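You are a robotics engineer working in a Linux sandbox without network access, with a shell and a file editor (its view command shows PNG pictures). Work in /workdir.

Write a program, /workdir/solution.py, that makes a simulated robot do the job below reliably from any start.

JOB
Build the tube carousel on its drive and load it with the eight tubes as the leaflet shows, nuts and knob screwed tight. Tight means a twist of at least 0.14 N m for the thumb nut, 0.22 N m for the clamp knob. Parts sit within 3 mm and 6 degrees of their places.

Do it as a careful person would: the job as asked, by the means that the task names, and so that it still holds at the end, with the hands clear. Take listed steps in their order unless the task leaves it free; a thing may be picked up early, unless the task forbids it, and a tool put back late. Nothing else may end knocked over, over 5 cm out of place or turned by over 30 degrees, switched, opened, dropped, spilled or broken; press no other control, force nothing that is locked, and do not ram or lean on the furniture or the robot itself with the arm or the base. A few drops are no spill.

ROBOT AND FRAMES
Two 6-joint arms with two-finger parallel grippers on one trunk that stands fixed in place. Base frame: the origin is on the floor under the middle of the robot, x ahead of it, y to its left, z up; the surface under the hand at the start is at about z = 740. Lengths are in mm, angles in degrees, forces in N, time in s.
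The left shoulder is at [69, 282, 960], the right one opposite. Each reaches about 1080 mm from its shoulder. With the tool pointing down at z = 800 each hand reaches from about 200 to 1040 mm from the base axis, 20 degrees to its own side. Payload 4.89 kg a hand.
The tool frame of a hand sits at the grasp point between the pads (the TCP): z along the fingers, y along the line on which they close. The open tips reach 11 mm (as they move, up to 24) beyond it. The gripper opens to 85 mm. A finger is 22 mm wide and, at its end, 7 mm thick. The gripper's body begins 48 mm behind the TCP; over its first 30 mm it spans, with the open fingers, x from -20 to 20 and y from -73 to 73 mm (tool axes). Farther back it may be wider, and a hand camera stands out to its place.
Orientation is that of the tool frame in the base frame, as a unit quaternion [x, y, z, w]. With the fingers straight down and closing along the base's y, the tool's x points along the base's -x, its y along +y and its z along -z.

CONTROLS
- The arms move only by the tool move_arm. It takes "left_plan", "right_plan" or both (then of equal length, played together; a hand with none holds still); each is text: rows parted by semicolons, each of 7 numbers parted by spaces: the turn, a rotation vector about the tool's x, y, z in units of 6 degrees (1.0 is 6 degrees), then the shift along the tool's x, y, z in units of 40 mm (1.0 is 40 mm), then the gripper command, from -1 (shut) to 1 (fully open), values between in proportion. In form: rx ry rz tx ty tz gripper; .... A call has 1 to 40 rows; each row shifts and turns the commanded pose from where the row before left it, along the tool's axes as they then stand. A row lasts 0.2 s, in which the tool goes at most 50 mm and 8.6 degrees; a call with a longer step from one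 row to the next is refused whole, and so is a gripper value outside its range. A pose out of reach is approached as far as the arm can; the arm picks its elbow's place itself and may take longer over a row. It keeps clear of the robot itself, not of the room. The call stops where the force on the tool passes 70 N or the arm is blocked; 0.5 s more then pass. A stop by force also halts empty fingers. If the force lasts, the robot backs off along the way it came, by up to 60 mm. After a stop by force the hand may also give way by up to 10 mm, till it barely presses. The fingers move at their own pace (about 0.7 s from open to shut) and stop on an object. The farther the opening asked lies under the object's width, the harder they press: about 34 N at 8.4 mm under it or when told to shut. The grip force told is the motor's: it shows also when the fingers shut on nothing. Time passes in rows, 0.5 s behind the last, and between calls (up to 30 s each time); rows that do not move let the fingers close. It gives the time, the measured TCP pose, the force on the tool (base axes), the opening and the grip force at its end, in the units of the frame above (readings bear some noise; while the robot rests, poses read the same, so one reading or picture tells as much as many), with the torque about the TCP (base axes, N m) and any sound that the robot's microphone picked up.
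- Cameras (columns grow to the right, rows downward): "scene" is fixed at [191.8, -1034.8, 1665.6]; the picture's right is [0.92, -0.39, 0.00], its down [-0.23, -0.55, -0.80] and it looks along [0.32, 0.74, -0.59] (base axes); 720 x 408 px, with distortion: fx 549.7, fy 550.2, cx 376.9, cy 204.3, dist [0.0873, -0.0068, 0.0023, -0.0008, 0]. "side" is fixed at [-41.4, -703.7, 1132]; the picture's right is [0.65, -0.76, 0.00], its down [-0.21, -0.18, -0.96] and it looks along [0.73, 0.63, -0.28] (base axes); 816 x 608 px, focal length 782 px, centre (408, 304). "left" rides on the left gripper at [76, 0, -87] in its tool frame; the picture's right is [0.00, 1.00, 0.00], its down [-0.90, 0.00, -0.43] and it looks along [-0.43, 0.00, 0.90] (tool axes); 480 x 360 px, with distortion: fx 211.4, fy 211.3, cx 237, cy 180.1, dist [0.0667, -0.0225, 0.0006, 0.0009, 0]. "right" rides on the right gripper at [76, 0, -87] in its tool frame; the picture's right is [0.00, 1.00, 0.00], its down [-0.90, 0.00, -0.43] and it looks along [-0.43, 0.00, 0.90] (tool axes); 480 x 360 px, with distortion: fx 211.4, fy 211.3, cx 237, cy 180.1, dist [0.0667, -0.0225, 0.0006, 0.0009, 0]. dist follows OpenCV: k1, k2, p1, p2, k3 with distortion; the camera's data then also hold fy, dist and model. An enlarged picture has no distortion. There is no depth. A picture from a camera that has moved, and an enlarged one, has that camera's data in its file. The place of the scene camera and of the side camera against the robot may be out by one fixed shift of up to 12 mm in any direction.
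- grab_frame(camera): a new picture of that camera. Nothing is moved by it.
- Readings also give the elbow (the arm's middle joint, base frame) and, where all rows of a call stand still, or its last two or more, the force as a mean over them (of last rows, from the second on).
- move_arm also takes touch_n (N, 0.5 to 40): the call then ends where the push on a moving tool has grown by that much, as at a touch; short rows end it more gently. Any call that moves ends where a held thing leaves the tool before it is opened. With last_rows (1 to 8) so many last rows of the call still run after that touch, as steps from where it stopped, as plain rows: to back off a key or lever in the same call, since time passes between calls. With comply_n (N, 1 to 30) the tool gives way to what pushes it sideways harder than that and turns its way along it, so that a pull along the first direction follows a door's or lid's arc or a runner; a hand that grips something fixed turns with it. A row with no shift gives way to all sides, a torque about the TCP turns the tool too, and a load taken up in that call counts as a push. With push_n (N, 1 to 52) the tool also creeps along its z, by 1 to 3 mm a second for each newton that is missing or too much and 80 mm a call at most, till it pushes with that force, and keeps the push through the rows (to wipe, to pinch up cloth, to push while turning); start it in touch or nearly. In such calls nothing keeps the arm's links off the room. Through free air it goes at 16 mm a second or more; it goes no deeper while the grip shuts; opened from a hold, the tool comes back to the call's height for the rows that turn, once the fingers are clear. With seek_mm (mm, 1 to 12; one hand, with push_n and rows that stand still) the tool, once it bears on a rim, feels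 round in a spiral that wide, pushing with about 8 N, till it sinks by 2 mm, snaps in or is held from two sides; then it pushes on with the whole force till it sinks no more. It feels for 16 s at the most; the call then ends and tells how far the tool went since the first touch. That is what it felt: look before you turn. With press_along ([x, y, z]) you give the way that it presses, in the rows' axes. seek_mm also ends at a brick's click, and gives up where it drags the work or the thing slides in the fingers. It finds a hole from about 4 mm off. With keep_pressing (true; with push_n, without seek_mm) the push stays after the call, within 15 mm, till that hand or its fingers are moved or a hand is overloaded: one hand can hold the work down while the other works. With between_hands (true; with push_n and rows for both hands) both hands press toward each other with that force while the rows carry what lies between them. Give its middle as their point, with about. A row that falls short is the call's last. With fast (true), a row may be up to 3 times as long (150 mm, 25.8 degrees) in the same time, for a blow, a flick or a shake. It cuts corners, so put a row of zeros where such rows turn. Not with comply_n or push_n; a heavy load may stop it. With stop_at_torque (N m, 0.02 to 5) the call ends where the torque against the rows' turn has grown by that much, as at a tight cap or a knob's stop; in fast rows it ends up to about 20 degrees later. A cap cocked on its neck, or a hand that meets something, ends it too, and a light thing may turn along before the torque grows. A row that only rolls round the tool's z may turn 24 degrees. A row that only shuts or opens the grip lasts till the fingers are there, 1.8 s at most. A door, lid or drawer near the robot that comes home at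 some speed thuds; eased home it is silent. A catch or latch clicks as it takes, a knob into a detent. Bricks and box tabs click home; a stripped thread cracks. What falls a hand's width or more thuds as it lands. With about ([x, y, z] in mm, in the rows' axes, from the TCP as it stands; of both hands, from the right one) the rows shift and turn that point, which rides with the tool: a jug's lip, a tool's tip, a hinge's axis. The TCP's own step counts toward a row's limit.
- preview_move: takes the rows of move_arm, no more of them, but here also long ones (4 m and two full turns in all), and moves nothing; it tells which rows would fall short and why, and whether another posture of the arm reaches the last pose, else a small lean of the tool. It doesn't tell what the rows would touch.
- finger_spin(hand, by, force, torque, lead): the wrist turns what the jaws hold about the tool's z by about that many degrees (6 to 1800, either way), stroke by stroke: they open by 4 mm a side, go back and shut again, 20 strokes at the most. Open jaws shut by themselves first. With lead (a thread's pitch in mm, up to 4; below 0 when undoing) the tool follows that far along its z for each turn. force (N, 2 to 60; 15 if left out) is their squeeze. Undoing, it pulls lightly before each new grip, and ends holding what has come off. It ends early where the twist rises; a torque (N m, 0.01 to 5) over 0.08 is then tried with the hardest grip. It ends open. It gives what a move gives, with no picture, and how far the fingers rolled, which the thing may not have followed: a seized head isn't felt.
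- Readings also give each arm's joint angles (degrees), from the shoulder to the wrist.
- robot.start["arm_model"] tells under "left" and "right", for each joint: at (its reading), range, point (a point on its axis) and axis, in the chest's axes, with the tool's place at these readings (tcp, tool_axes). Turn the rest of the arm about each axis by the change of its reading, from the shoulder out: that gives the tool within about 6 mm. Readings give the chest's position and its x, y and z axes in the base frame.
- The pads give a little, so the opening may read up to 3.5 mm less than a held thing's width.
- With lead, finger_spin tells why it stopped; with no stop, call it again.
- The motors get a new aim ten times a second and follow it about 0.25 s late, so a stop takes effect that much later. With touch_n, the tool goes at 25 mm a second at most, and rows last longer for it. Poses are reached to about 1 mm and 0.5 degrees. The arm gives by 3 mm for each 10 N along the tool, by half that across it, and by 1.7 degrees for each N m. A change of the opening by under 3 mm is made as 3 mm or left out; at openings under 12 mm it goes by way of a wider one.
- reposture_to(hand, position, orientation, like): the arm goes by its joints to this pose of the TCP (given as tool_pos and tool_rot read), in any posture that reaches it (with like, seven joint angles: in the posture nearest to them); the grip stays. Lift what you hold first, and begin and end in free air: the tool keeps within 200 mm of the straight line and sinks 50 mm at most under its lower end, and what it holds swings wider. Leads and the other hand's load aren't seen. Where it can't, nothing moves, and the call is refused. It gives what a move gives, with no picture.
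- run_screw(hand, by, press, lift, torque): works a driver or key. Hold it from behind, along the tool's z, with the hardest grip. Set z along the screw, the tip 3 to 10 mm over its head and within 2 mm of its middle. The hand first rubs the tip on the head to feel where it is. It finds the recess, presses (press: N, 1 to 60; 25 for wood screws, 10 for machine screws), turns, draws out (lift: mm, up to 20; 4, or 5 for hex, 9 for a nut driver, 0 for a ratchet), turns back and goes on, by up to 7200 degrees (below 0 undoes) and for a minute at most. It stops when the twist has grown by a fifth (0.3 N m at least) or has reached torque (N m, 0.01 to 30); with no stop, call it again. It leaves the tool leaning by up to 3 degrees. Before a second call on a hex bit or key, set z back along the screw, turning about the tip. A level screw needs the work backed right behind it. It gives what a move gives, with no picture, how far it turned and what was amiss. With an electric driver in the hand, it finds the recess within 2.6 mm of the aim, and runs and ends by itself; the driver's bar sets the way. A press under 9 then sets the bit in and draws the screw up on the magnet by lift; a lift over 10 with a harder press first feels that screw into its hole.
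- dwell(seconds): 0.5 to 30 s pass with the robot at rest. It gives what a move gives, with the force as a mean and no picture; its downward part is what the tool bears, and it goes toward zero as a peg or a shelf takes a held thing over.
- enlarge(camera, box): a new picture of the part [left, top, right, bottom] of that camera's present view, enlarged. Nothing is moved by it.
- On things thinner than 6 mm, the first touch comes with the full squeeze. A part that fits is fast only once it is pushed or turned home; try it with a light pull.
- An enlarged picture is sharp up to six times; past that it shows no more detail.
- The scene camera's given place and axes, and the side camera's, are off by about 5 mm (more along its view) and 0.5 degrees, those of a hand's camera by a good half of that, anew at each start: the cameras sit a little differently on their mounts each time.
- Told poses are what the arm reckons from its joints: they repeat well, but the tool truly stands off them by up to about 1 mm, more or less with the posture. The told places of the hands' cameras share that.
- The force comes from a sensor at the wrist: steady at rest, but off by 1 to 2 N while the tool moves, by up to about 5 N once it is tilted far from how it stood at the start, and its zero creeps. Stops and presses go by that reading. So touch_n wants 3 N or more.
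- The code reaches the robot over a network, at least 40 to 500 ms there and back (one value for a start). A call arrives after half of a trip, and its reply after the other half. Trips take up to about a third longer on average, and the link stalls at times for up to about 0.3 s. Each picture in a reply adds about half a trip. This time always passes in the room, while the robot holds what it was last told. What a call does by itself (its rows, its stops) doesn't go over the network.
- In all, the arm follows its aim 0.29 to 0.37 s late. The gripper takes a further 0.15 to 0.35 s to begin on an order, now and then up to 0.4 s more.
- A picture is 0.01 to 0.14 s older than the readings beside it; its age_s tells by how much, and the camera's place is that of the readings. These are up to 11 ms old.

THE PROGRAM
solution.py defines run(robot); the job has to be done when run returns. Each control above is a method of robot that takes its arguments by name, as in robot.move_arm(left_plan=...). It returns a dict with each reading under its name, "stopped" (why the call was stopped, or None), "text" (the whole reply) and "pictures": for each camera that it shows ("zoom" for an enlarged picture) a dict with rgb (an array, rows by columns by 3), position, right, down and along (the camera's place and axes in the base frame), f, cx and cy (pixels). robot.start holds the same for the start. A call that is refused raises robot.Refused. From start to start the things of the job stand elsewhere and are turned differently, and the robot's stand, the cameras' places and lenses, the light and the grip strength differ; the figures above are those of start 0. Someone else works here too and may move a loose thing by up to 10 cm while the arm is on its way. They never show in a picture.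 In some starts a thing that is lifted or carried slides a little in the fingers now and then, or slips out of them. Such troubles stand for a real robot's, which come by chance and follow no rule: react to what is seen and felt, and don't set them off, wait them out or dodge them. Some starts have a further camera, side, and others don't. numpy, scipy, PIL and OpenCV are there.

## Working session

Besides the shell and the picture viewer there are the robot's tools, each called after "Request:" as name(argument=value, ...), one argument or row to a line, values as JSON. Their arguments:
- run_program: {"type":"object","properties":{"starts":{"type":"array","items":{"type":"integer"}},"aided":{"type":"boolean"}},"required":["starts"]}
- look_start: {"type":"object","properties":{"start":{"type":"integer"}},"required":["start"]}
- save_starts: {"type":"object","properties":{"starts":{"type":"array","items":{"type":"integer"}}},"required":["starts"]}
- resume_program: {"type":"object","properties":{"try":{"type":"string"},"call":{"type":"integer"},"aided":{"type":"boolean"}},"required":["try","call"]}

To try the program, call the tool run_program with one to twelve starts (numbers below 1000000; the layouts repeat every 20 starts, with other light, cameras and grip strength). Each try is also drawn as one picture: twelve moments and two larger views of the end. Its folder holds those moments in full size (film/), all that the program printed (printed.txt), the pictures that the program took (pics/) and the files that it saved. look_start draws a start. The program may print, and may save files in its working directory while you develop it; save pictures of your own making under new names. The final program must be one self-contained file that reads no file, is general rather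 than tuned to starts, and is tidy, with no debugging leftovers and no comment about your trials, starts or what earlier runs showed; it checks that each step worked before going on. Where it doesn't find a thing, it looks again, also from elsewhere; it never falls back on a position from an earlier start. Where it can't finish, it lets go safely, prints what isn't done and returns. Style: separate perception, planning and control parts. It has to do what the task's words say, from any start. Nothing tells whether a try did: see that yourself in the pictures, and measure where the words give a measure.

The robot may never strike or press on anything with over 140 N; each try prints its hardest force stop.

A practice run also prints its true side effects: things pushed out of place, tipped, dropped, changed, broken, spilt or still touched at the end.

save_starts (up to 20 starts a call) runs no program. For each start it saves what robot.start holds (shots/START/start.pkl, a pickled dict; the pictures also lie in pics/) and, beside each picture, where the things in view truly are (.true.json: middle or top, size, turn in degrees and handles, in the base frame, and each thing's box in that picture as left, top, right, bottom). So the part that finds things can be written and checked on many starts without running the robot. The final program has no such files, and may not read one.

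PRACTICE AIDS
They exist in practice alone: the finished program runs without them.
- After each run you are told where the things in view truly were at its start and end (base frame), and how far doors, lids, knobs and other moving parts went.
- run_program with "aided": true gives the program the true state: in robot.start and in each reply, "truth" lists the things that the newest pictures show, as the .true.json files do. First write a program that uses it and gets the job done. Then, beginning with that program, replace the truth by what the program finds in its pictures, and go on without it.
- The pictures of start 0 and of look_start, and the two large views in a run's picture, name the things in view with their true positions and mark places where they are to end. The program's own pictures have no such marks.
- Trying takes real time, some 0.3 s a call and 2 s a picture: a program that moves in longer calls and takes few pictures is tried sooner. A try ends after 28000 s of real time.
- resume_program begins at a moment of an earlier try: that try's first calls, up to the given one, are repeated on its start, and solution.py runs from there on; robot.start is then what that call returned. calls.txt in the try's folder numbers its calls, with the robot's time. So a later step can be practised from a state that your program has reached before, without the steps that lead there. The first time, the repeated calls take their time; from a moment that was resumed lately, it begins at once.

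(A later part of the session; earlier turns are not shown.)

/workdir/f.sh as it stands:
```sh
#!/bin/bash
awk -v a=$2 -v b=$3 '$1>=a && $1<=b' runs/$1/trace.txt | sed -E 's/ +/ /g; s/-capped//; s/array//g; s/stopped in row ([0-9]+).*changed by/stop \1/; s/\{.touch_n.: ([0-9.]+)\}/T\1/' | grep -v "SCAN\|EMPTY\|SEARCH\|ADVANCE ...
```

Request:
run_program(
  starts=[32,33,34,35,36,37,38,39,42,48,44,50],
)

```text
start 32: the program ran to its end; ended at 1380 s after 555 calls; force stops 0; side effects: none; picture: runs/025_start32/film.png
truly, at the start (base frame, mm): thrust ring middle [378.0, 99.0, 746.0], turned 21.0 degrees; lower disc middle [579.0, 180.0, 772.0], turned 151.0 degrees; upper disc middle [662.0, -250.0, 751.0], turned -88.0 degrees; spacer middle [484.0, 7.0, 760.0], turned 106.0 degrees; spacer middle [890.0, 326.0, 760.0], turned 96.0 degrees; spacer middle [569.0, 451.0, 760.0], turned -145.0 degrees; spacer middle [585.0, 341.0, 760.0], turned -148.0 degrees; cream-capped saline tube middle [755.0, 300.0, 794.0], turned -90.0 degrees; cream-capped saline tube middle [803.0, 250.0, 794.0], turned -90.0 degrees; blue-capped broth tube middle [755.0, 200.0, 794.0], turned -90.0 degrees; blue-capped broth tube middle [803.0, 150.0, 794.0], turned -90.0 degrees; blue-capped broth tube middle [755.0, 250.0, 794.0], turned -90.0 degrees; blue-capped broth tube middle [803.0, 300.0, 794.0], turned -90.0 degrees; cream-capped saline tube middle [803.0, 200.0, 794.0], turned -90.0 degrees; cream-capped saline tube middle [755.0, 150.0, 794.0], turned -90.0 degrees; thumb nut middle [579.0, -407.0, 747.0], turned 64.0 degrees
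truly, at the end (base frame, mm): thrust ring middle [615.0, -10.0, 782.0], turned 16.0 degrees; lower disc middle [614.0, -10.0, 820.0], turned 179.0 degrees; upper disc middle [614.0, -10.0, 847.0], turned -91.0 degrees; spacer middle [578.0, -45.0, 816.0], turned 150.0 degrees; spacer middle [649.0, -46.0, 816.0], turned 65.0 degrees; spacer middle [650.0, 25.0, 816.0], turned -87.0 degrees; spacer middle [579.0, 26.0, 816.0], turned -180.0 degrees; cream-capped saline tube middle [642.0, -78.0, 842.0], turned -121.0 degrees; cream-capped saline tube middle [585.0, -79.0, 842.0], turned -120.0 degrees; blue-capped broth tube middle [643.0, 58.0, 842.0], turned -60.0 degrees; blue-capped broth tube middle [587.0, 59.0, 842.0], turned -61.0 degrees; blue-capped broth tube middle [682.0, 17.0, 842.0], turned -61.0 degrees; blue-capped broth tube middle [546.0, 19.0, 842.0], turned -166.0 degrees; cream-capped saline tube middle [545.0, -38.0, 842.0], turned -76.0 degrees; cream-capped saline tube middle [682.0, -40.0, 842.0], turned -106.0 degrees; thumb nut middle [578.0, -45.0, 847.0], turned 80.0 degrees
The carousel is built, tightened and loaded.

start 33: the program ran to its end; ended at 1474 s after 632 calls; force stops 0; side effects: none; picture: runs/025_start33/film.png
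truly, at the start (base frame, mm): thrust ring middle [349.0, 21.0, 746.0], turned 139.0 degrees; lower disc middle [623.0, 242.0, 772.0], turned -91.0 degrees; upper disc middle [651.0, -197.0, 751.0], turned -177.0 degrees; spacer middle [745.0, 4.0, 760.0], turned -128.0 degrees; spacer middle [908.0, 356.0, 760.0], turned -44.0 degrees; spacer middle [725.0, 413.0, 760.0], turned -132.0 degrees; spacer middle [601.0, 365.0, 760.0], turned -46.0 degrees; cream-capped saline tube middle [755.0, 300.0, 794.0], turned -90.0 degrees; cream-capped saline tube middle [803.0, 250.0, 794.0], turned -90.0 degrees; blue-capped broth tube middle [755.0, 200.0, 794.0], turned -90.0 degrees; blue-capped broth tube middle [803.0, 150.0, 794.0], turned -90.0 degrees; blue-capped broth tube middle [755.0, 250.0, 794.0], turned -90.0 degrees; blue-capped broth tube middle [803.0, 300.0, 794.0], turned -90.0 degrees; cream-capped saline tube middle [803.0, 200.0, 794.0], turned -90.0 degrees; cream-capped saline tube middle [755.0, 150.0, 794.0], turned -90.0 degrees; thumb nut middle [360.0, -160.0, 747.0], turned 85.0 degrees
truly, at the end (base frame, mm): thrust ring middle [615.0, -10.0, 782.0], turned 156.0 degrees; lower disc middle [614.0, -10.0, 820.0], turned -90.0 degrees; upper disc middle [614.0, -10.0, 847.0], turned 180.0 degrees; spacer middle [579.0, -45.0, 816.0], turned -113.0 degrees; spacer middle [649.0, -45.0, 816.0], turned -92.0 degrees; spacer middle [649.0, 25.0, 816.0], turned -155.0 degrees; spacer middle [578.0, 25.0, 816.0], turned -95.0 degrees; cream-capped saline tube middle [642.0, -79.0, 842.0], turned -105.0 degrees; cream-capped saline tube middle [586.0, -78.0, 842.0], turned -120.0 degrees; blue-capped broth tube middle [643.0, 58.0, 842.0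], turned -60.0 degrees; blue-capped broth tube middle [586.0, 58.0, 842.0], turned -61.0 degrees; blue-capped broth tube middle [682.0, 18.0, 842.0], turned -61.0 degrees; blue-capped broth tube middle [546.0, 18.0, 842.0], turned -165.0 degrees; cream-capped saline tube middle [546.0, -38.0, 842.0], turned 7.0 degrees; cream-capped saline tube middle [682.0, -39.0, 842.0], turned -109.0 degrees; thumb nut middle [579.0, -46.0, 847.0], turned 71.0 degrees
Setback: the spacer slipped out of the fingers.
Setback: the clamp knob slipped out of the fingers.
Setback: the cream-capped tube slipped out of the fingers.
The carousel is built, tightened and loaded.

start 34: the program ran to its end; ended at 1439 s after 578 calls; force stops 0; side effects: none; picture: runs/025_start34/film.png
truly, at the start (base frame, mm): thrust ring middle [738.0, -4.0, 746.0], turned 104.0 degrees; lower disc middle [485.0, 319.0, 772.0], turned -39.0 degrees; upper disc middle [644.0, -177.0, 751.0], turned 101.0 degrees; spacer middle [501.0, 98.0, 760.0], turned 27.0 degrees; spacer middle [654.0, 420.0, 760.0], turned 20.0 degrees; spacer middle [849.0, 359.0, 760.0], turned 39.0 degrees; spacer middle [718.0, 463.0, 760.0], turned 73.0 degrees; cream-capped saline tube middle [755.0, 300.0, 794.0], turned -90.0 degrees; cream-capped saline tube middle [803.0, 250.0, 794.0], turned -90.0 degrees; blue-capped broth tube middle [755.0, 200.0, 794.0], turned -90.0 degrees; blue-capped broth tube middle [803.0, 150.0, 794.0], turned -90.0 degrees; blue-capped broth tube middle [755.0, 250.0, 794.0], turned -90.0 degrees; blue-capped broth tube middle [803.0, 300.0, 794.0], turned -90.0 degrees; cream-capped saline tube middle [803.0, 200.0, 794.0], turned -90.0 degrees; cream-capped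 saline tube middle [755.0, 150.0, 794.0], turned -90.0 degrees; thumb nut middle [451.0, -100.0, 747.0], turned 34.0 degrees
truly, at the end (base frame, mm): thrust ring middle [614.0, -10.0, 782.0], turned 122.0 degrees; lower disc middle [614.0, -10.0, 820.0], turned 0.0 degrees; upper disc middle [614.0, -10.0, 847.0], turned 180.0 degrees; spacer middle [579.0, 25.0, 816.0], turned 12.0 degrees; spacer middle [650.0, -45.0, 816.0], turned 5.0 degrees; spacer middle [649.0, 26.0, 816.0], turned 53.0 degrees; spacer middle [579.0, -45.0, 816.0], turned 27.0 degrees; cream-capped saline tube middle [643.0, -79.0, 842.0], turned -121.0 degrees; cream-capped saline tube middle [586.0, -79.0, 842.0], turned -120.0 degrees; blue-capped broth tube middle [642.0, 59.0, 842.0], turned -60.0 degrees; blue-capped broth tube middle [585.0, 58.0, 842.0], turned -75.0 degrees; blue-capped broth tube middle [683.0, 18.0, 842.0], turned -60.0 degrees; blue-capped broth tube middle [545.0, 19.0, 842.0], turned -165.0 degrees; cream-capped saline tube middle [546.0, -38.0, 842.0], turned -75.0 degrees; cream-capped saline tube middle [682.0, -39.0, 842.0], turned -106.0 degrees; thumb nut middle [579.0, 25.0, 847.0], turned 23.0 degrees
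Setback: the upper disc isn't in the fingers as it should be.
The carousel is built, tightened and loaded.

start 35: the program ran to its end; ended at 1326 s after 582 calls; force stops 0; side effects: none; picture: runs/025_start35/film.png
truly, at the start (base frame, mm): thrust ring middle [734.0, -22.0, 746.0], turned -159.0 degrees; lower disc middle [345.0, 252.0, 772.0], turned -165.0 degrees; upper disc middle [600.0, -233.0, 751.0], turned 81.0 degrees; spacer middle [881.0, 147.0, 760.0], turned -10.0 degrees; spacer middle [910.0, 277.0, 760.0], turned 14.0 degrees; spacer middle [556.0, 156.0, 760.0], turned 150.0 degrees; spacer middle [495.0, 351.0, 760.0], turned 157.0 degrees; cream-capped saline tube middle [755.0, 300.0, 794.0], turned -90.0 degrees; cream-capped saline tube middle [803.0, 250.0, 794.0], turned -90.0 degrees; blue-capped broth tube middle [755.0, 200.0, 794.0], turned -90.0 degrees; blue-capped broth tube middle [803.0, 150.0, 794.0], turned -90.0 degrees; blue-capped broth tube middle [755.0, 250.0, 794.0], turned -90.0 degrees; blue-capped broth tube middle [803.0, 300.0, 794.0], turned -90.0 degrees; cream-capped saline tube middle [803.0, 200.0, 794.0], turned -90.0 degrees; cream-capped saline tube middle [755.0, 150.0, 794.0], turned -90.0 degrees; thumb nut middle [415.0, 27.0, 747.0], turned 159.0 degrees
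truly, at the end (base frame, mm): thrust ring middle [614.0, -10.0, 782.0], turned -142.0 degrees; lower disc middle [614.0, -10.0, 820.0], turned 180.0 degrees; upper disc middle [614.0, -10.0, 847.0], turned 90.0 degrees; spacer middle [578.0, -45.0, 816.0], turned 65.0 degrees; spacer middle [649.0, -45.0, 816.0], turned 13.0 degrees; spacer middle [649.0, 25.0, 816.0], turned 179.0 degrees; spacer middle [579.0, 26.0, 816.0], turned -179.0 degrees; cream-capped saline tube middle [643.0, -78.0, 842.0], turned -121.0 degrees; cream-capped saline tube middle [585.0, -79.0, 842.0], turned -121.0 degrees; blue-capped broth tube middle [643.0, 58.0, 842.0], turned -60.0 degrees; blue-capped broth tube middle [585.0, 59.0, 842.0], turned -75.0 degrees; blue-capped broth tube middle [682.0, 18.0, 842.0], turned -60.0 degrees; blue-capped broth tube middle [546.0, 18.0, 842.0], turned -165.0 degrees; cream-capped saline tube middle [545.0, -39.0, 842.0], turned -74.0 degrees; cream-capped saline tube middle [682.0, -39.0, 842.0], turned -105.0 degrees; thumb nut middle [579.0, 26.0, 847.0], turned 134.0 degrees
Setback: the spacer slipped out of the fingers.
The carousel is built, tightened and loaded.

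start 36: the program ran to its end; ended at 1426 s after 609 calls; force stops 0; side effects: none; picture: runs/025_start36/film.png
truly, at the start (base frame, mm): thrust ring middle [462.0, 354.0, 746.0], turned -82.0 degrees; lower disc middle [676.0, 234.0, 772.0], turned -84.0 degrees; upper disc middle [700.0, -155.0, 751.0], turned -84.0 degrees; spacer middle [504.0, 239.0, 760.0], turned -131.0 degrees; spacer middle [482.0, 168.0, 760.0], turned -175.0 degrees; spacer middle [938.0, 227.0, 760.0], turned 141.0 degrees; spacer middle [805.0, 157.0, 760.0], turned 128.0 degrees; cream-capped saline tube middle [805.0, 350.0, 794.0], turned -90.0 degrees; cream-capped saline tube middle [853.0, 300.0, 794.0], turned -90.0 degrees; blue-capped broth tube middle [805.0, 250.0, 794.0], turned -90.0 degrees; blue-capped broth tube middle [853.0, 200.0, 794.0], turned -90.0 degrees; blue-capped broth tube middle [805.0, 300.0, 794.0], turned -90.0 degrees; blue-capped broth tube middle [853.0, 350.0, 794.0], turned -90.0 degrees; cream-capped saline tube middle [853.0, 250.0, 794.0], turned -90.0 degrees; cream-capped saline tube middle [805.0, 200.0, 794.0], turned -90.0 degrees; thumb nut middle [356.0, -7.0, 747.0], turned 131.0 degrees
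truly, at the end (base frame, mm): thrust ring middle [664.0, 40.0, 782.0], turned -114.0 degrees; lower disc middle [664.0, 40.0, 820.0], turned -90.0 degrees; upper disc middle [663.0, 40.0, 847.0], turned -90.0 degrees; spacer middle [699.0, 75.0, 816.0], turned -115.0 degrees; spacer middle [629.0, 4.0, 816.0], turned -145.0 degrees; spacer middle [699.0, 5.0, 816.0], turned 156.0 degrees; spacer middle [629.0, 75.0, 816.0], turned 22.0 degrees; cream-capped saline tube middle [691.0, -29.0, 842.0], turned -120.0 degrees; cream-capped saline tube middle [635.0, -29.0, 842.0], turned -120.0 degrees; blue-capped broth tube middle [692.0, 108.0, 842.0], turned -43.0 degrees; blue-capped broth tube middle [635.0, 109.0, 842.0], turned -60.0 degrees; blue-capped broth tube middle [732.0, 68.0, 842.0], turned -162.0 degrees; blue-capped broth tube middle [596.0, 68.0, 842.0], turned -150.0 degrees; cream-capped saline tube middle [595.0, 12.0, 842.0], turned -64.0 degrees; cream-capped saline tube middle [732.0, 11.0, 842.0], turned -115.0 degrees; thumb nut middle [699.0, 75.0, 847.0], turned 100.0 degrees
Setback: the upper disc slipped out of the fingers.
Setback: the cream-capped tube slipped out of the fingers.
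The carousel is built, tightened and loaded.

start 37: the program ran to its end; ended at 1291 s after 566 calls; force stops 0; side effects: none; picture: runs/025_start37/film.png
truly, at the start (base frame, mm): thrust ring middle [482.0, -81.0, 746.0], turned 116.0 degrees; lower disc middle [617.0, 234.0, 772.0], turned -92.0 degrees; upper disc middle [650.0, -161.0, 751.0], turned -90.0 degrees; spacer middle [485.0, 508.0, 760.0], turned 134.0 degrees; spacer middle [925.0, 324.0, 760.0], turned 162.0 degrees; spacer middle [622.0, 406.0, 760.0], turned -1.0 degrees; spacer middle [457.0, 310.0, 760.0], turned -112.0 degrees; cream-capped saline tube middle [755.0, 350.0, 794.0], turned -90.0 degrees; cream-capped saline tube middle [803.0, 300.0, 794.0], turned -90.0 degrees; blue-capped broth tube middle [755.0, 250.0, 794.0], turned -90.0 degrees; blue-capped broth tube middle [803.0, 200.0, 794.0], turned -90.0 degrees; blue-capped broth tube middle [755.0, 300.0, 794.0], turned -90.0 degrees; blue-capped broth tube middle [803.0, 350.0, 794.0], turned -90.0 degrees; cream-capped saline tube middle [803.0, 250.0, 794.0], turned -90.0 degrees; cream-capped saline tube middle [755.0, 200.0, 794.0], turned -90.0 degrees; thumb nut middle [473.0, 145.0, 747.0], turned -101.0 degrees
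truly, at the end (base frame, mm): thrust ring middle [615.0, 40.0, 782.0], turned 114.0 degrees; lower disc middle [614.0, 40.0, 820.0], turned -90.0 degrees; upper disc middle [614.0, 40.0, 847.0], turned -90.0 degrees; spacer middle [650.0, 75.0, 816.0], turned 150.0 degrees; spacer middle [579.0, 5.0, 816.0], turned -140.0 degrees; spacer middle [649.0, 5.0, 816.0], turned -48.0 degrees; spacer middle [579.0, 76.0, 816.0], turned -128.0 degrees; cream-capped saline tube middle [642.0, -29.0, 842.0], turned -120.0 degrees; cream-capped saline tube middle [586.0, -29.0, 842.0], turned -121.0 degrees; blue-capped broth tube middle [643.0, 108.0, 842.0], turned -60.0 degrees; blue-capped broth tube middle [586.0, 108.0, 842.0], turned -60.0 degrees; blue-capped broth tube middle [683.0, 68.0, 842.0], turned -150.0 degrees; blue-capped broth tube middle [546.0, 69.0, 842.0], turned -165.0 degrees; cream-capped saline tube middle [546.0, 11.0, 842.0], turned -75.0 degrees; cream-capped saline tube middle [682.0, 11.0, 842.0], turned -120.0 degrees; thumb nut middle [650.0, 75.0, 847.0], turned -105.0 degrees
The carousel is built, tightened and loaded.

start 38: the program ran to its end; ended at 1618 s after 578 calls; force stops 0; side effects: none; picture: runs/025_start38/film.png
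truly, at the start (base frame, mm): thrust ring middle [467.0, 76.0, 746.0], turned 5.0 degrees; lower disc middle [614.0, 190.0, 772.0], turned -81.0 degrees; upper disc middle [647.0, -210.0, 751.0], turned 158.0 degrees; spacer middle [669.0, 441.0, 760.0], turned -130.0 degrees; spacer middle [432.0, 238.0, 760.0], turned -174.0 degrees; spacer middle [728.0, 419.0, 760.0], turned -9.0 degrees; spacer middle [858.0, 330.0, 760.0], turned 30.0 degrees; cream-capped saline tube middle [755.0, 300.0, 794.0], turned -90.0 degrees; cream-capped saline tube middle [803.0, 250.0, 794.0], turned -90.0 degrees; blue-capped broth tube middle [755.0, 200.0, 794.0], turned -90.0 degrees; blue-capped broth tube middle [803.0, 150.0, 794.0], turned -90.0 degrees; blue-capped broth tube middle [755.0, 250.0, 794.0], turned -90.0 degrees; blue-capped broth tube middle [803.0, 300.0, 794.0], turned -90.0 degrees; cream-capped saline tube middle [803.0, 200.0, 794.0], turned -90.0 degrees; cream-capped saline tube middle [755.0, 150.0, 794.0], turned -90.0 degrees; thumb nut middle [730.0, 4.0, 747.0], turned -95.0 degrees
truly, at the end (base frame, mm): thrust ring middle [614.0, -9.0, 782.0], turned 7.0 degrees; lower disc middle [614.0, -10.0, 820.0], turned -90.0 degrees; upper disc middle [614.0, -10.0, 847.0], turned -180.0 degrees; spacer middle [578.0, -46.0, 816.0], turned -144.0 degrees; spacer middle [578.0, 25.0, 816.0], turned 157.0 degrees; spacer middle [649.0, -46.0, 816.0], turned -8.0 degrees; spacer middle [649.0, 26.0, 816.0], turned 45.0 degrees; cream-capped saline tube middle [642.0, -78.0, 842.0], turned -120.0 degrees; cream-capped saline tube middle [585.0, -79.0, 842.0], turned -120.0 degrees; blue-capped broth tube middle [642.0, 58.0, 842.0], turned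 -60.0 degrees; blue-capped broth tube middle [586.0, 58.0, 842.0], turned -61.0 degrees; blue-capped broth tube middle [683.0, 19.0, 842.0], turned -60.0 degrees; blue-capped broth tube middle [545.0, 18.0, 842.0], turned -165.0 degrees; cream-capped saline tube middle [545.0, -38.0, 842.0], turned -75.0 degrees; cream-capped saline tube middle [683.0, -38.0, 842.0], turned -105.0 degrees; thumb nut middle [578.0, 25.0, 847.0], turned -130.0 degrees
The carousel is built, tightened and loaded.

start 39: the program ran to its end; ended at 1262 s after 570 calls; force stops 0; side effects: none; picture: runs/025_start39/film.png
truly, at the start (base frame, mm): thrust ring middle [450.0, 155.0, 746.0], turned -105.0 degrees; lower disc middle [613.0, 173.0, 772.0], turned -88.0 degrees; upper disc middle [619.0, -179.0, 751.0], turned -165.0 degrees; spacer middle [304.0, 130.0, 760.0], turned -95.0 degrees; spacer middle [487.0, 273.0, 760.0], turned -61.0 degrees; spacer middle [608.0, 315.0, 760.0], turned -97.0 degrees; spacer middle [625.0, 454.0, 760.0], turned 50.0 degrees; cream-capped saline tube middle [755.0, 300.0, 794.0], turned -90.0 degrees; cream-capped saline tube middle [803.0, 250.0, 794.0], turned -90.0 degrees; blue-capped broth tube middle [755.0, 200.0, 794.0], turned -90.0 degrees; blue-capped broth tube middle [803.0, 150.0, 794.0], turned -90.0 degrees; blue-capped broth tube middle [755.0, 250.0, 794.0], turned -90.0 degrees; blue-capped broth tube middle [803.0, 300.0, 794.0], turned -90.0 degrees; cream-capped saline tube middle [803.0, 200.0, 794.0], turned -90.0 degrees; cream-capped saline tube middle [755.0, 150.0, 794.0], turned -90.0 degrees; thumb nut middle [395.0, -219.0, 747.0], turned -107.0 degrees
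truly, at the end (base frame, mm): thrust ring middle [615.0, -10.0, 782.0], turned -121.0 degrees; lower disc middle [614.0, -10.0, 820.0], turned -90.0 degrees; upper disc middle [613.0, -10.0, 847.0], turned -90.0 degrees; spacer middle [579.0, 25.0, 816.0], turned -96.0 degrees; spacer middle [649.0, 25.0, 816.0], turned -45.0 degrees; spacer middle [649.0, -45.0, 816.0], turned -127.0 degrees; spacer middle [578.0, -45.0, 816.0], turned 20.0 degrees; cream-capped saline tube middle [642.0, -78.0, 842.0], turned -120.0 degrees; cream-capped saline tube middle [586.0, -78.0, 842.0], turned -119.0 degrees; blue-capped broth tube middle [642.0, 58.0, 842.0], turned -60.0 degrees; blue-capped broth tube middle [585.0, 59.0, 842.0], turned -73.0 degrees; blue-capped broth tube middle [682.0, 19.0, 842.0], turned -75.0 degrees; blue-capped broth tube middle [545.0, 18.0, 842.0], turned -163.0 degrees; cream-capped saline tube middle [546.0, -38.0, 842.0], turned -75.0 degrees; cream-capped saline tube middle [683.0, -38.0, 842.0], turned -104.0 degrees; thumb nut middle [578.0, -45.0, 847.0], turned -107.0 degrees
The carousel is built, tightened and loaded.

start 42: the program ran to its end; ended at 1315 s after 567 calls; force stops 0; side effects: none; picture: runs/025_start42/film.png
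truly, at the start (base frame, mm): thrust ring middle [487.0, 323.0, 746.0], turned -108.0 degrees; lower disc middle [671.0, 250.0, 772.0], turned -92.0 degrees; upper disc middle [717.0, -159.0, 751.0], turned -87.0 degrees; spacer middle [703.0, 410.0, 760.0], turned 137.0 degrees; spacer middle [635.0, 521.0, 760.0], turned -32.0 degrees; spacer middle [908.0, 440.0, 760.0], turned -71.0 degrees; spacer middle [503.0, 112.0, 760.0], turned 129.0 degrees; cream-capped saline tube middle [805.0, 350.0, 794.0], turned -90.0 degrees; cream-capped saline tube middle [853.0, 300.0, 794.0], turned -90.0 degrees; blue-capped broth tube middle [805.0, 250.0, 794.0], turned -90.0 degrees; blue-capped broth tube middle [853.0, 200.0, 794.0], turned -90.0 degrees; blue-capped broth tube middle [805.0, 300.0, 794.0], turned -90.0 degrees; blue-capped broth tube middle [853.0, 350.0, 794.0], turned -90.0 degrees; cream-capped saline tube middle [853.0, 250.0, 794.0], turned -90.0 degrees; cream-capped saline tube middle [805.0, 200.0, 794.0], turned -90.0 degrees; thumb nut middle [737.0, -293.0, 747.0], turned -80.0 degrees
truly, at the end (base frame, mm): thrust ring middle [664.0, 40.0, 782.0], turned -117.0 degrees; lower disc middle [664.0, 40.0, 820.0], turned -90.0 degrees; upper disc middle [664.0, 40.0, 847.0], turned -90.0 degrees; spacer middle [699.0, 75.0, 816.0], turned 136.0 degrees; spacer middle [628.0, 75.0, 816.0], turned -92.0 degrees; spacer middle [700.0, 5.0, 816.0], turned -115.0 degrees; spacer middle [629.0, 4.0, 816.0], turned 160.0 degrees; cream-capped saline tube middle [692.0, -29.0, 842.0], turned -120.0 degrees; cream-capped saline tube middle [636.0, -28.0, 842.0], turned -119.0 degrees; blue-capped broth tube middle [692.0, 108.0, 842.0], turned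 -59.0 degrees; blue-capped broth tube middle [635.0, 108.0, 842.0], turned -60.0 degrees; blue-capped broth tube middle [732.0, 68.0, 842.0], turned -149.0 degrees; blue-capped broth tube middle [595.0, 68.0, 842.0], turned -150.0 degrees; cream-capped saline tube middle [596.0, 11.0, 842.0], turned -75.0 degrees; cream-capped saline tube middle [732.0, 12.0, 842.0], turned -104.0 degrees; thumb nut middle [628.0, 5.0, 847.0], turned -70.0 degrees
The carousel is built, tightened and loaded.

start 48: the program ran to its end; ended at 1266 s after 573 calls; force stops 0; side effects: none; picture: runs/025_start48/film.png
truly, at the start (base frame, mm): thrust ring middle [457.0, -117.0, 746.0], turned 56.0 degrees; lower disc middle [636.0, 206.0, 772.0], turned -90.0 degrees; upper disc middle [699.0, -195.0, 751.0], turned -83.0 degrees; spacer middle [649.0, 388.0, 760.0], turned 31.0 degrees; spacer middle [555.0, 368.0, 760.0], turned 26.0 degrees; spacer middle [447.0, 300.0, 760.0], turned 29.0 degrees; spacer middle [974.0, 71.0, 760.0], turned -56.0 degrees; cream-capped saline tube middle [805.0, 300.0, 794.0], turned -90.0 degrees; cream-capped saline tube middle [853.0, 250.0, 794.0], turned -90.0 degrees; blue-capped broth tube middle [805.0, 200.0, 794.0], turned -90.0 degrees; blue-capped broth tube middle [853.0, 150.0, 794.0], turned -90.0 degrees; blue-capped broth tube middle [805.0, 250.0, 794.0], turned -90.0 degrees; blue-capped broth tube middle [853.0, 300.0, 794.0], turned -90.0 degrees; cream-capped saline tube middle [853.0, 200.0, 794.0], turned -90.0 degrees; cream-capped saline tube middle [805.0, 150.0, 794.0], turned -90.0 degrees; thumb nut middle [486.0, 0.0, 747.0], turned -141.0 degrees
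truly, at the end (base frame, mm): thrust ring middle [665.0, -10.0, 782.0], turned 81.0 degrees; lower disc middle [664.0, -10.0, 820.0], turned -90.0 degrees; upper disc middle [664.0, -10.0, 847.0], turned -90.0 degrees; spacer middle [700.0, -46.0, 816.0], turned -11.0 degrees; spacer middle [699.0, 26.0, 816.0], turned 27.0 degrees; spacer middle [629.0, 25.0, 816.0], turned -5.0 degrees; spacer middle [629.0, -46.0, 816.0], turned 19.0 degrees; cream-capped saline tube middle [692.0, -78.0, 842.0], turned -121.0 degrees; cream-capped saline tube middle [636.0, -79.0, 842.0], turned -120.0 degrees; blue-capped broth tube middle [692.0, 58.0, 842.0], turned -60.0 degrees; blue-capped broth tube middle [635.0, 58.0, 842.0], turned -60.0 degrees; blue-capped broth tube middle [733.0, 18.0, 842.0], turned -60.0 degrees; blue-capped broth tube middle [595.0, 18.0, 842.0], turned -165.0 degrees; cream-capped saline tube middle [596.0, -39.0, 842.0], turned -75.0 degrees; cream-capped saline tube middle [732.0, -38.0, 842.0], turned -105.0 degrees; thumb nut middle [629.0, 25.0, 847.0], turned -149.0 degrees
Setback: the thumb nut isn't where it was thought to be.
The carousel is built, tightened and loaded.

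start 44: the program ran to its end; ended at 1642 s after 668 calls; force stops 0; side effects: none; picture: runs/025_start44/film.png
truly, at the start (base frame, mm): thrust ring middle [410.0, -129.0, 746.0], turned 20.0 degrees; lower disc middle [583.0, 189.0, 772.0], turned -76.0 degrees; upper disc middle [668.0, -424.0, 751.0], turned 3.0 degrees; spacer middle [388.0, 40.0, 760.0], turned -148.0 degrees; spacer middle [680.0, 414.0, 760.0], turned -70.0 degrees; spacer middle [397.0, 285.0, 760.0], turned 77.0 degrees; spacer middle [866.0, 141.0, 760.0], turned -105.0 degrees; cream-capped saline tube middle [755.0, 300.0, 794.0], turned -90.0 degrees; cream-capped saline tube middle [803.0, 250.0, 794.0], turned -90.0 degrees; blue-capped broth tube middle [755.0, 200.0, 794.0], turned -90.0 degrees; blue-capped broth tube middle [803.0, 150.0, 794.0], turned -90.0 degrees; blue-capped broth tube middle [755.0, 250.0, 794.0], turned -90.0 degrees; blue-capped broth tube middle [803.0, 300.0, 794.0], turned -90.0 degrees; cream-capped saline tube middle [803.0, 200.0, 794.0], turned -90.0 degrees; cream-capped saline tube middle [755.0, 150.0, 794.0], turned -90.0 degrees; thumb nut middle [502.0, -185.0, 747.0], turned -155.0 degrees
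truly, at the end (base frame, mm): thrust ring middle [613.0, -10.0, 782.0], turned 15.0 degrees; lower disc middle [614.0, -10.0, 820.0], turned -90.0 degrees; upper disc middle [614.0, -10.0, 847.0], turned 0.0 degrees; spacer middle [578.0, -46.0, 816.0], turned -96.0 degrees; spacer middle [649.0, 26.0, 816.0], turned -41.0 degrees; spacer middle [578.0, 25.0, 816.0], turned 61.0 degrees; cream-capped saline tube middle [586.0, -79.0, 842.0], turned -124.0 degrees; cream-capped saline tube middle [546.0, -38.0, 842.0], turned -113.0 degrees; blue-capped broth tube middle [642.0, 57.0, 842.0], turned -60.0 degrees; blue-capped broth tube middle [586.0, 58.0, 842.0], turned -61.0 degrees; blue-capped broth tube middle [682.0, 17.0, 842.0], turned -60.0 degrees; blue-capped broth tube middle [546.0, 17.0, 842.0], turned -165.0 degrees; cream-capped saline tube middle [642.0, -79.0, 842.0], turned -75.0 degrees; cream-capped saline tube middle [682.0, -39.0, 842.0], turned -109.0 degrees; thumb nut middle [649.0, -45.0, 847.0], turned -149.0 degrees; thumb nut middle [649.0, 25.0, 847.0], turned -5.0 degrees
Setback: the thumb nut slipped out of the fingers.
Setback: the cream-capped tube doesn't go into its place.
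Setback: the cream-capped tube slipped out of the fingers.
The carousel is built, tightened and loaded.

start 50: the program ran to its end; ended at 1437 s after 590 calls; force stops 0; side effects: none; picture: runs/025_start50/film.png
truly, at the start (base frame, mm): thrust ring middle [408.0, 153.0, 746.0], turned -165.0 degrees; lower disc middle [623.0, 187.0, 772.0], turned -86.0 degrees; upper disc middle [594.0, -271.0, 751.0], turned -1.0 degrees; spacer middle [860.0, 436.0, 760.0], turned 108.0 degrees; spacer middle [528.0, 351.0, 760.0], turned -34.0 degrees; spacer middle [489.0, 204.0, 760.0], turned -7.0 degrees; spacer middle [584.0, 391.0, 760.0], turned 76.0 degrees; cream-capped saline tube middle [755.0, 300.0, 794.0], turned -90.0 degrees; cream-capped saline tube middle [803.0, 250.0, 794.0], turned -90.0 degrees; blue-capped broth tube middle [755.0, 200.0, 794.0], turned -90.0 degrees; blue-capped broth tube middle [803.0, 150.0, 794.0], turned -90.0 degrees; blue-capped broth tube middle [755.0, 250.0, 794.0], turned -90.0 degrees; blue-capped broth tube middle [803.0, 300.0, 794.0], turned -90.0 degrees; cream-capped saline tube middle [803.0, 200.0, 794.0], turned -90.0 degrees; cream-capped saline tube middle [755.0, 150.0, 794.0], turned -90.0 degrees; thumb nut middle [672.0, -124.0, 747.0], turned 94.0 degrees
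truly, at the end (base frame, mm): thrust ring middle [614.0, -11.0, 782.0], turned -179.0 degrees; lower disc middle [614.0, -10.0, 820.0], turned -90.0 degrees; upper disc middle [615.0, -10.0, 847.0], turned 0.0 degrees; spacer middle [579.0, -45.0, 816.0], turned 78.0 degrees; spacer middle [578.0, 26.0, 816.0], turned -79.0 degrees; spacer middle [649.0, -46.0, 816.0], turned -22.0 degrees; spacer middle [650.0, 26.0, 816.0], turned 127.0 degrees; cream-capped saline tube middle [643.0, -79.0, 842.0], turned -120.0 degrees; cream-capped saline tube middle [586.0, -79.0, 842.0], turned -120.0 degrees; blue-capped broth tube middle [643.0, 58.0, 842.0], turned -60.0 degrees; blue-capped broth tube middle [587.0, 59.0, 842.0], turned -52.0 degrees; blue-capped broth tube middle [683.0, 18.0, 842.0], turned -75.0 degrees; blue-capped broth tube middle [546.0, 18.0, 842.0], turned -165.0 degrees; cream-capped saline tube middle [546.0, -39.0, 842.0], turned -73.0 degrees; cream-capped saline tube middle [683.0, -39.0, 842.0], turned -107.0 degrees; thumb nut middle [649.0, -45.0, 847.0], turned 2.0 degrees
Setback: the spacer slipped out of the fingers.
The carousel is built, tightened and loaded.
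```

```bash
cd /workdir; grep "SETBACK\|CRASH" runs/025_*/trace.txt | grep -v slipped | cut -c6-130; n=$(grep "SETBACK the upper" runs/025_start34/trace.txt | cut -d' ' -f1); ./f.sh 025_start34 $((n-5)) $((n+8)) 140; m=$(grep "SETBACK.*go into" runs/025_start44/trace.txt | cut -d' ' -f1);  ./f.sh 025_start44 $((m-24)) $((m+7)) 130 | grep -v "upper disc\|SEEK\|LOWER"; python3 ov.py 025_start34 a 3 0.9 $((n-3)) $n p$n 025_start44 $((m-20)) $((m-13)) $((m-6))
```

```text
025_start34/trace.txt:167 352 SETBACK the upper disc isn't in the fingers as it should be
025_start44/trace.txt:586 1482 SETBACK the cream-capped tube doesn't go into its place
025_start48/trace.txt:180 336 SETBACK the thumb nut isn't where it was thought to be
162 342 move r 12 T8.0 [644.2, -177.0, 769.8] q6 -0.3 tilt 0 F [-0.2, 0.6, -0.6] w 44.3 0.1 
163 343 move r 1 [644.1, -177.1, 769.8] q6 -0.3 tilt 0 F [0.2, -0.1, -1.0] w 31.9 28.7 
164 343 locate upper disc [ 643.5 -176.03 740. ] moved [-0.45 -0.1 ] yaw 11.28 q0.69 v0.71 col 0.70
165 347 move r 11 T25 [643.9, -177.4, 814.4] q6 -0.3 tilt 0 F [-0.3, -0.3, -4.2] w 31.9 29.4 
165 347 PUT [615.42 -9.65 836. ]
166 352 move r 17 [615.5, -10.5, 922.7] q6 25.9 tilt 0 F [-0.5, 0.4, -3.3] w 32.8 28.6 
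167 352 in grip upper disc shift [-0. 0.16 -8.47] turn [-0. 0. 0.53] in tool [ 0.58 0.32 37.94] q0.22 v0.73
167 352 SETBACK the upper disc isn't in the fingers as it should be
167 352 REGROUP
168 356 move r 12 T20 [615.3, -11.0, 980.2] q6 25.8 tilt 0 F [-0.6, -0.4, -3.3] w 32.8 29.0 
168 356 SET_DOWN [555.79 230.5 740. ]
169 361 move r 21 [556.4, 230.2, 789.1] q6 -1.3 tilt 0 F [-0.5, 0.3, -3.1] w 32.3 28.8 
170 364 move r 12 T5 [556.1, 229.2, 780.0] q6 -1.4 tilt 1 F [-0.8, -0.6, -0.3] w 31.9 28.4 ["stop 8 as much as was asked; the commanded pose
171 365 move r 1 [556.2, 229.2, 780.0] q6 -1.4 tilt 1 F [-0.2, 0.2, 0.7] w 43.7 0.1 
172 367 move r 4 [556.1, 229.4, 825.0] q6 -1.4 tilt 1 F [0.0, 0.0, -0.8] w 43.7 0.0 
173 369 move r 8 [556.0, 229.8, 882.9] q6 43.3 tilt 0 F [-0.1, 1.0, -0.8] w 85.3 0.0 
174 369 locate upper disc [556.21 230.15 740. ] moved [ 0.43 -0.34] yaw 45.10 q0.80 v1.00 col 1.00
174 369 locate upper disc [556.21 230.15 740. ] moved [ 0.43 -0.34] yaw 45.10 q0.80 v1.00 col 1.00
175 372 move r 3 [556.0, 229.8, 882.9] q6 43.2 tilt 0 F [-0.1, 0.7, -0.6] w 85.3 0.1 
562 1392 move l 1 [755.4, 300.2, 844.6] q6 -0.8 tilt 0 F [-0.2, 0.7, 0.3] w 18.0 19.6 
563 1392 locate cream tube [755.23 299.32 744. ] moved [-0.19 -0.17] yaw 0.00 q0.82 v0.55 col 1.00
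564 1395 move l 11 T25 [755.3, 299.7, 889.3] q6 -0.8 tilt 0 F [-0.8, 0.4, -0.1] w 18.0 19.5 
564 1395 PUT [641.98 -79.71 792. ]
565 1403 move l 35 [640.6, -79.4, 959.6] q6 0.6 tilt 0 F [-0.3, 0.6, 0.3] w 18.0 20.0 
566 1403 in grip cream tube shift [ 0. 0.01 -13.61] turn [-0. 0. 0.02] in tool [ 0.23 0.11 114.33] q0.56 v1.00
568 1405 move l 3 [642.8, -78.5, 958.6] q6 0.4 tilt 0 F [-0.7, 0.4, 0.6] w 18.0 19.4 
569 1408 move l 18 T8.0 [643.1, -78.6, 944.6] q6 -0.2 tilt 0 F [-0.6, 0.2, 0.6] w 18.0 20.2 ["stop 8 as much as was asked; the com
570 1425 move l 2 {'push_n': 10, 'seek_mm': 4} [643.2, -79.1, 941.5] q6 -0.6 tilt 0 F [-1.0, 0.2, 8.6] w 18.0 19.8 ['the left tool
571 1426 move l 12 T8.0 [643.5, -79.4, 940.3] q6 -0.1 tilt 0 F [-0.9, 0.0, -0.4] w 18.0 19.5 ["stop 3 as much as was asked; the co
572 1428 move l 7 T25 [643.6, -79.1, 974.4] q6 -0.1 tilt 0 F [-1.3, 0.9, -0.3] w 18.0 20.2 
573 1428 in grip cream tube shift [ -0. 0. -13.68] turn [-0. 0. -0.02] in tool [ 0.3 0.19 128.01] q0.52 v1.00
575 1430 move l 3 [642.2, -79.4, 972.9] q6 0.5 tilt 0 F [-1.2, 0.7, 0.1] w 18.0 19.7 
576 1434 move l 19 T8.0 [642.2, -78.0, 938.5] q6 0.4 tilt 0 F [-0.6, 0.5, 1.1] w 18.0 20.3 ["stop 14 as much as was asked; the com
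577 1451 move l 2 {'push_n': 10, 'seek_mm': 4} [642.9, -78.0, 935.6] q6 -1.2 tilt 0 F [-1.1, 0.3, 8.0] w 18.0 19.6 ['the left tool
578 1452 move l 8 T8.0 [642.8, -78.1, 935.2] q6 -0.5 tilt 0 F [-0.2, 0.8, 0.1] w 18.0 19.4 ["stop 3 as much as was asked; the comm
579 1455 move l 11 T25 [642.4, -77.2, 988.3] q6 0.0 tilt 0 F [-0.2, 0.3, -0.5] w 18.0 19.6 
580 1455 in grip cream tube shift [-5.54 2.82 0.44] turn [-0.29 6.31 0.32] in tool [ 6.51 -0.17 127.59] q0.67 v1.00
582 1457 move l 3 [637.3, -74.7, 972.3] q6 0.2 tilt 7 F [-0.1, 0.2, 0.0] w 18.0 19.5 
583 1460 move l 18 T8.0 [636.8, -75.4, 936.0] q6 -0.2 tilt 6 F [-0.7, -0.2, 2.1] w 18.0 20.4 ["stop 13 as much as was asked; the c
584 1478 move l 2 {'push_n': 10, 'seek_mm': 4} [637.3, -75.0, 932.9] q6 -1.0 tilt 6 F [-2.3, 0.3, 8.0] w 17.6 19.9 ['the left tool
585 1479 move l 7 T8.0 [637.4, -75.5, 932.8] q6 -0.6 tilt 6 F [-0.1, 0.4, 1.0] w 17.6 19.5 ["stop 3 as much as was asked; the comm
586 1482 move l 11 T25 [637.4, -75.2, 987.0] q6 -0.1 tilt 6 F [0.5, 0.3, 0.0] w 17.6 19.7 
586 1482 SETBACK the cream tube doesn't go into its place
586 1482 REGROUP
587 1483 move l 1 T20 [637.5, -75.2, 987.0] q6 -0.1 tilt 6 F [0.6, 0.3, 0.0] w 17.6 19.6 
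587 1483 SET_DOWN [ 554.55 -170.61 740. ]
588 1486 move l 13 [548.6, -164.4, 887.5] q6 -5.1 tilt 6 F [-0.7, 1.1, 0.4] w 17.6 19.9 
589 1490 move l 12 T5 [548.8, -164.8, 864.4] q6 -5.1 tilt 7 F [-0.2, -0.4, 0.7] w 17.6 19.8 
590 1491 move l 1 [548.8, -164.8, 864.4] q6 -5.1 tilt 6 F [-0.6, -0.5, 0.2] w 30.4 0.2 
591 1492 move l 4 [548.8, -165.0, 909.2] q6 -5.1 tilt 6 F [0.2, -0.5, -0.3] w 30.4 0.0 
592 1495 move l 9 [554.0, -169.8, 961.9] q6 40.0 tilt 0 F [0.0, 0.2, -0.8] w 85.2 0.1 
593 1495 locate cream tube [ 548.76 -161.6 740. ] moved [-5.78 9.01] yaw -45.00 q0.46 v1.00 col 0.79
```

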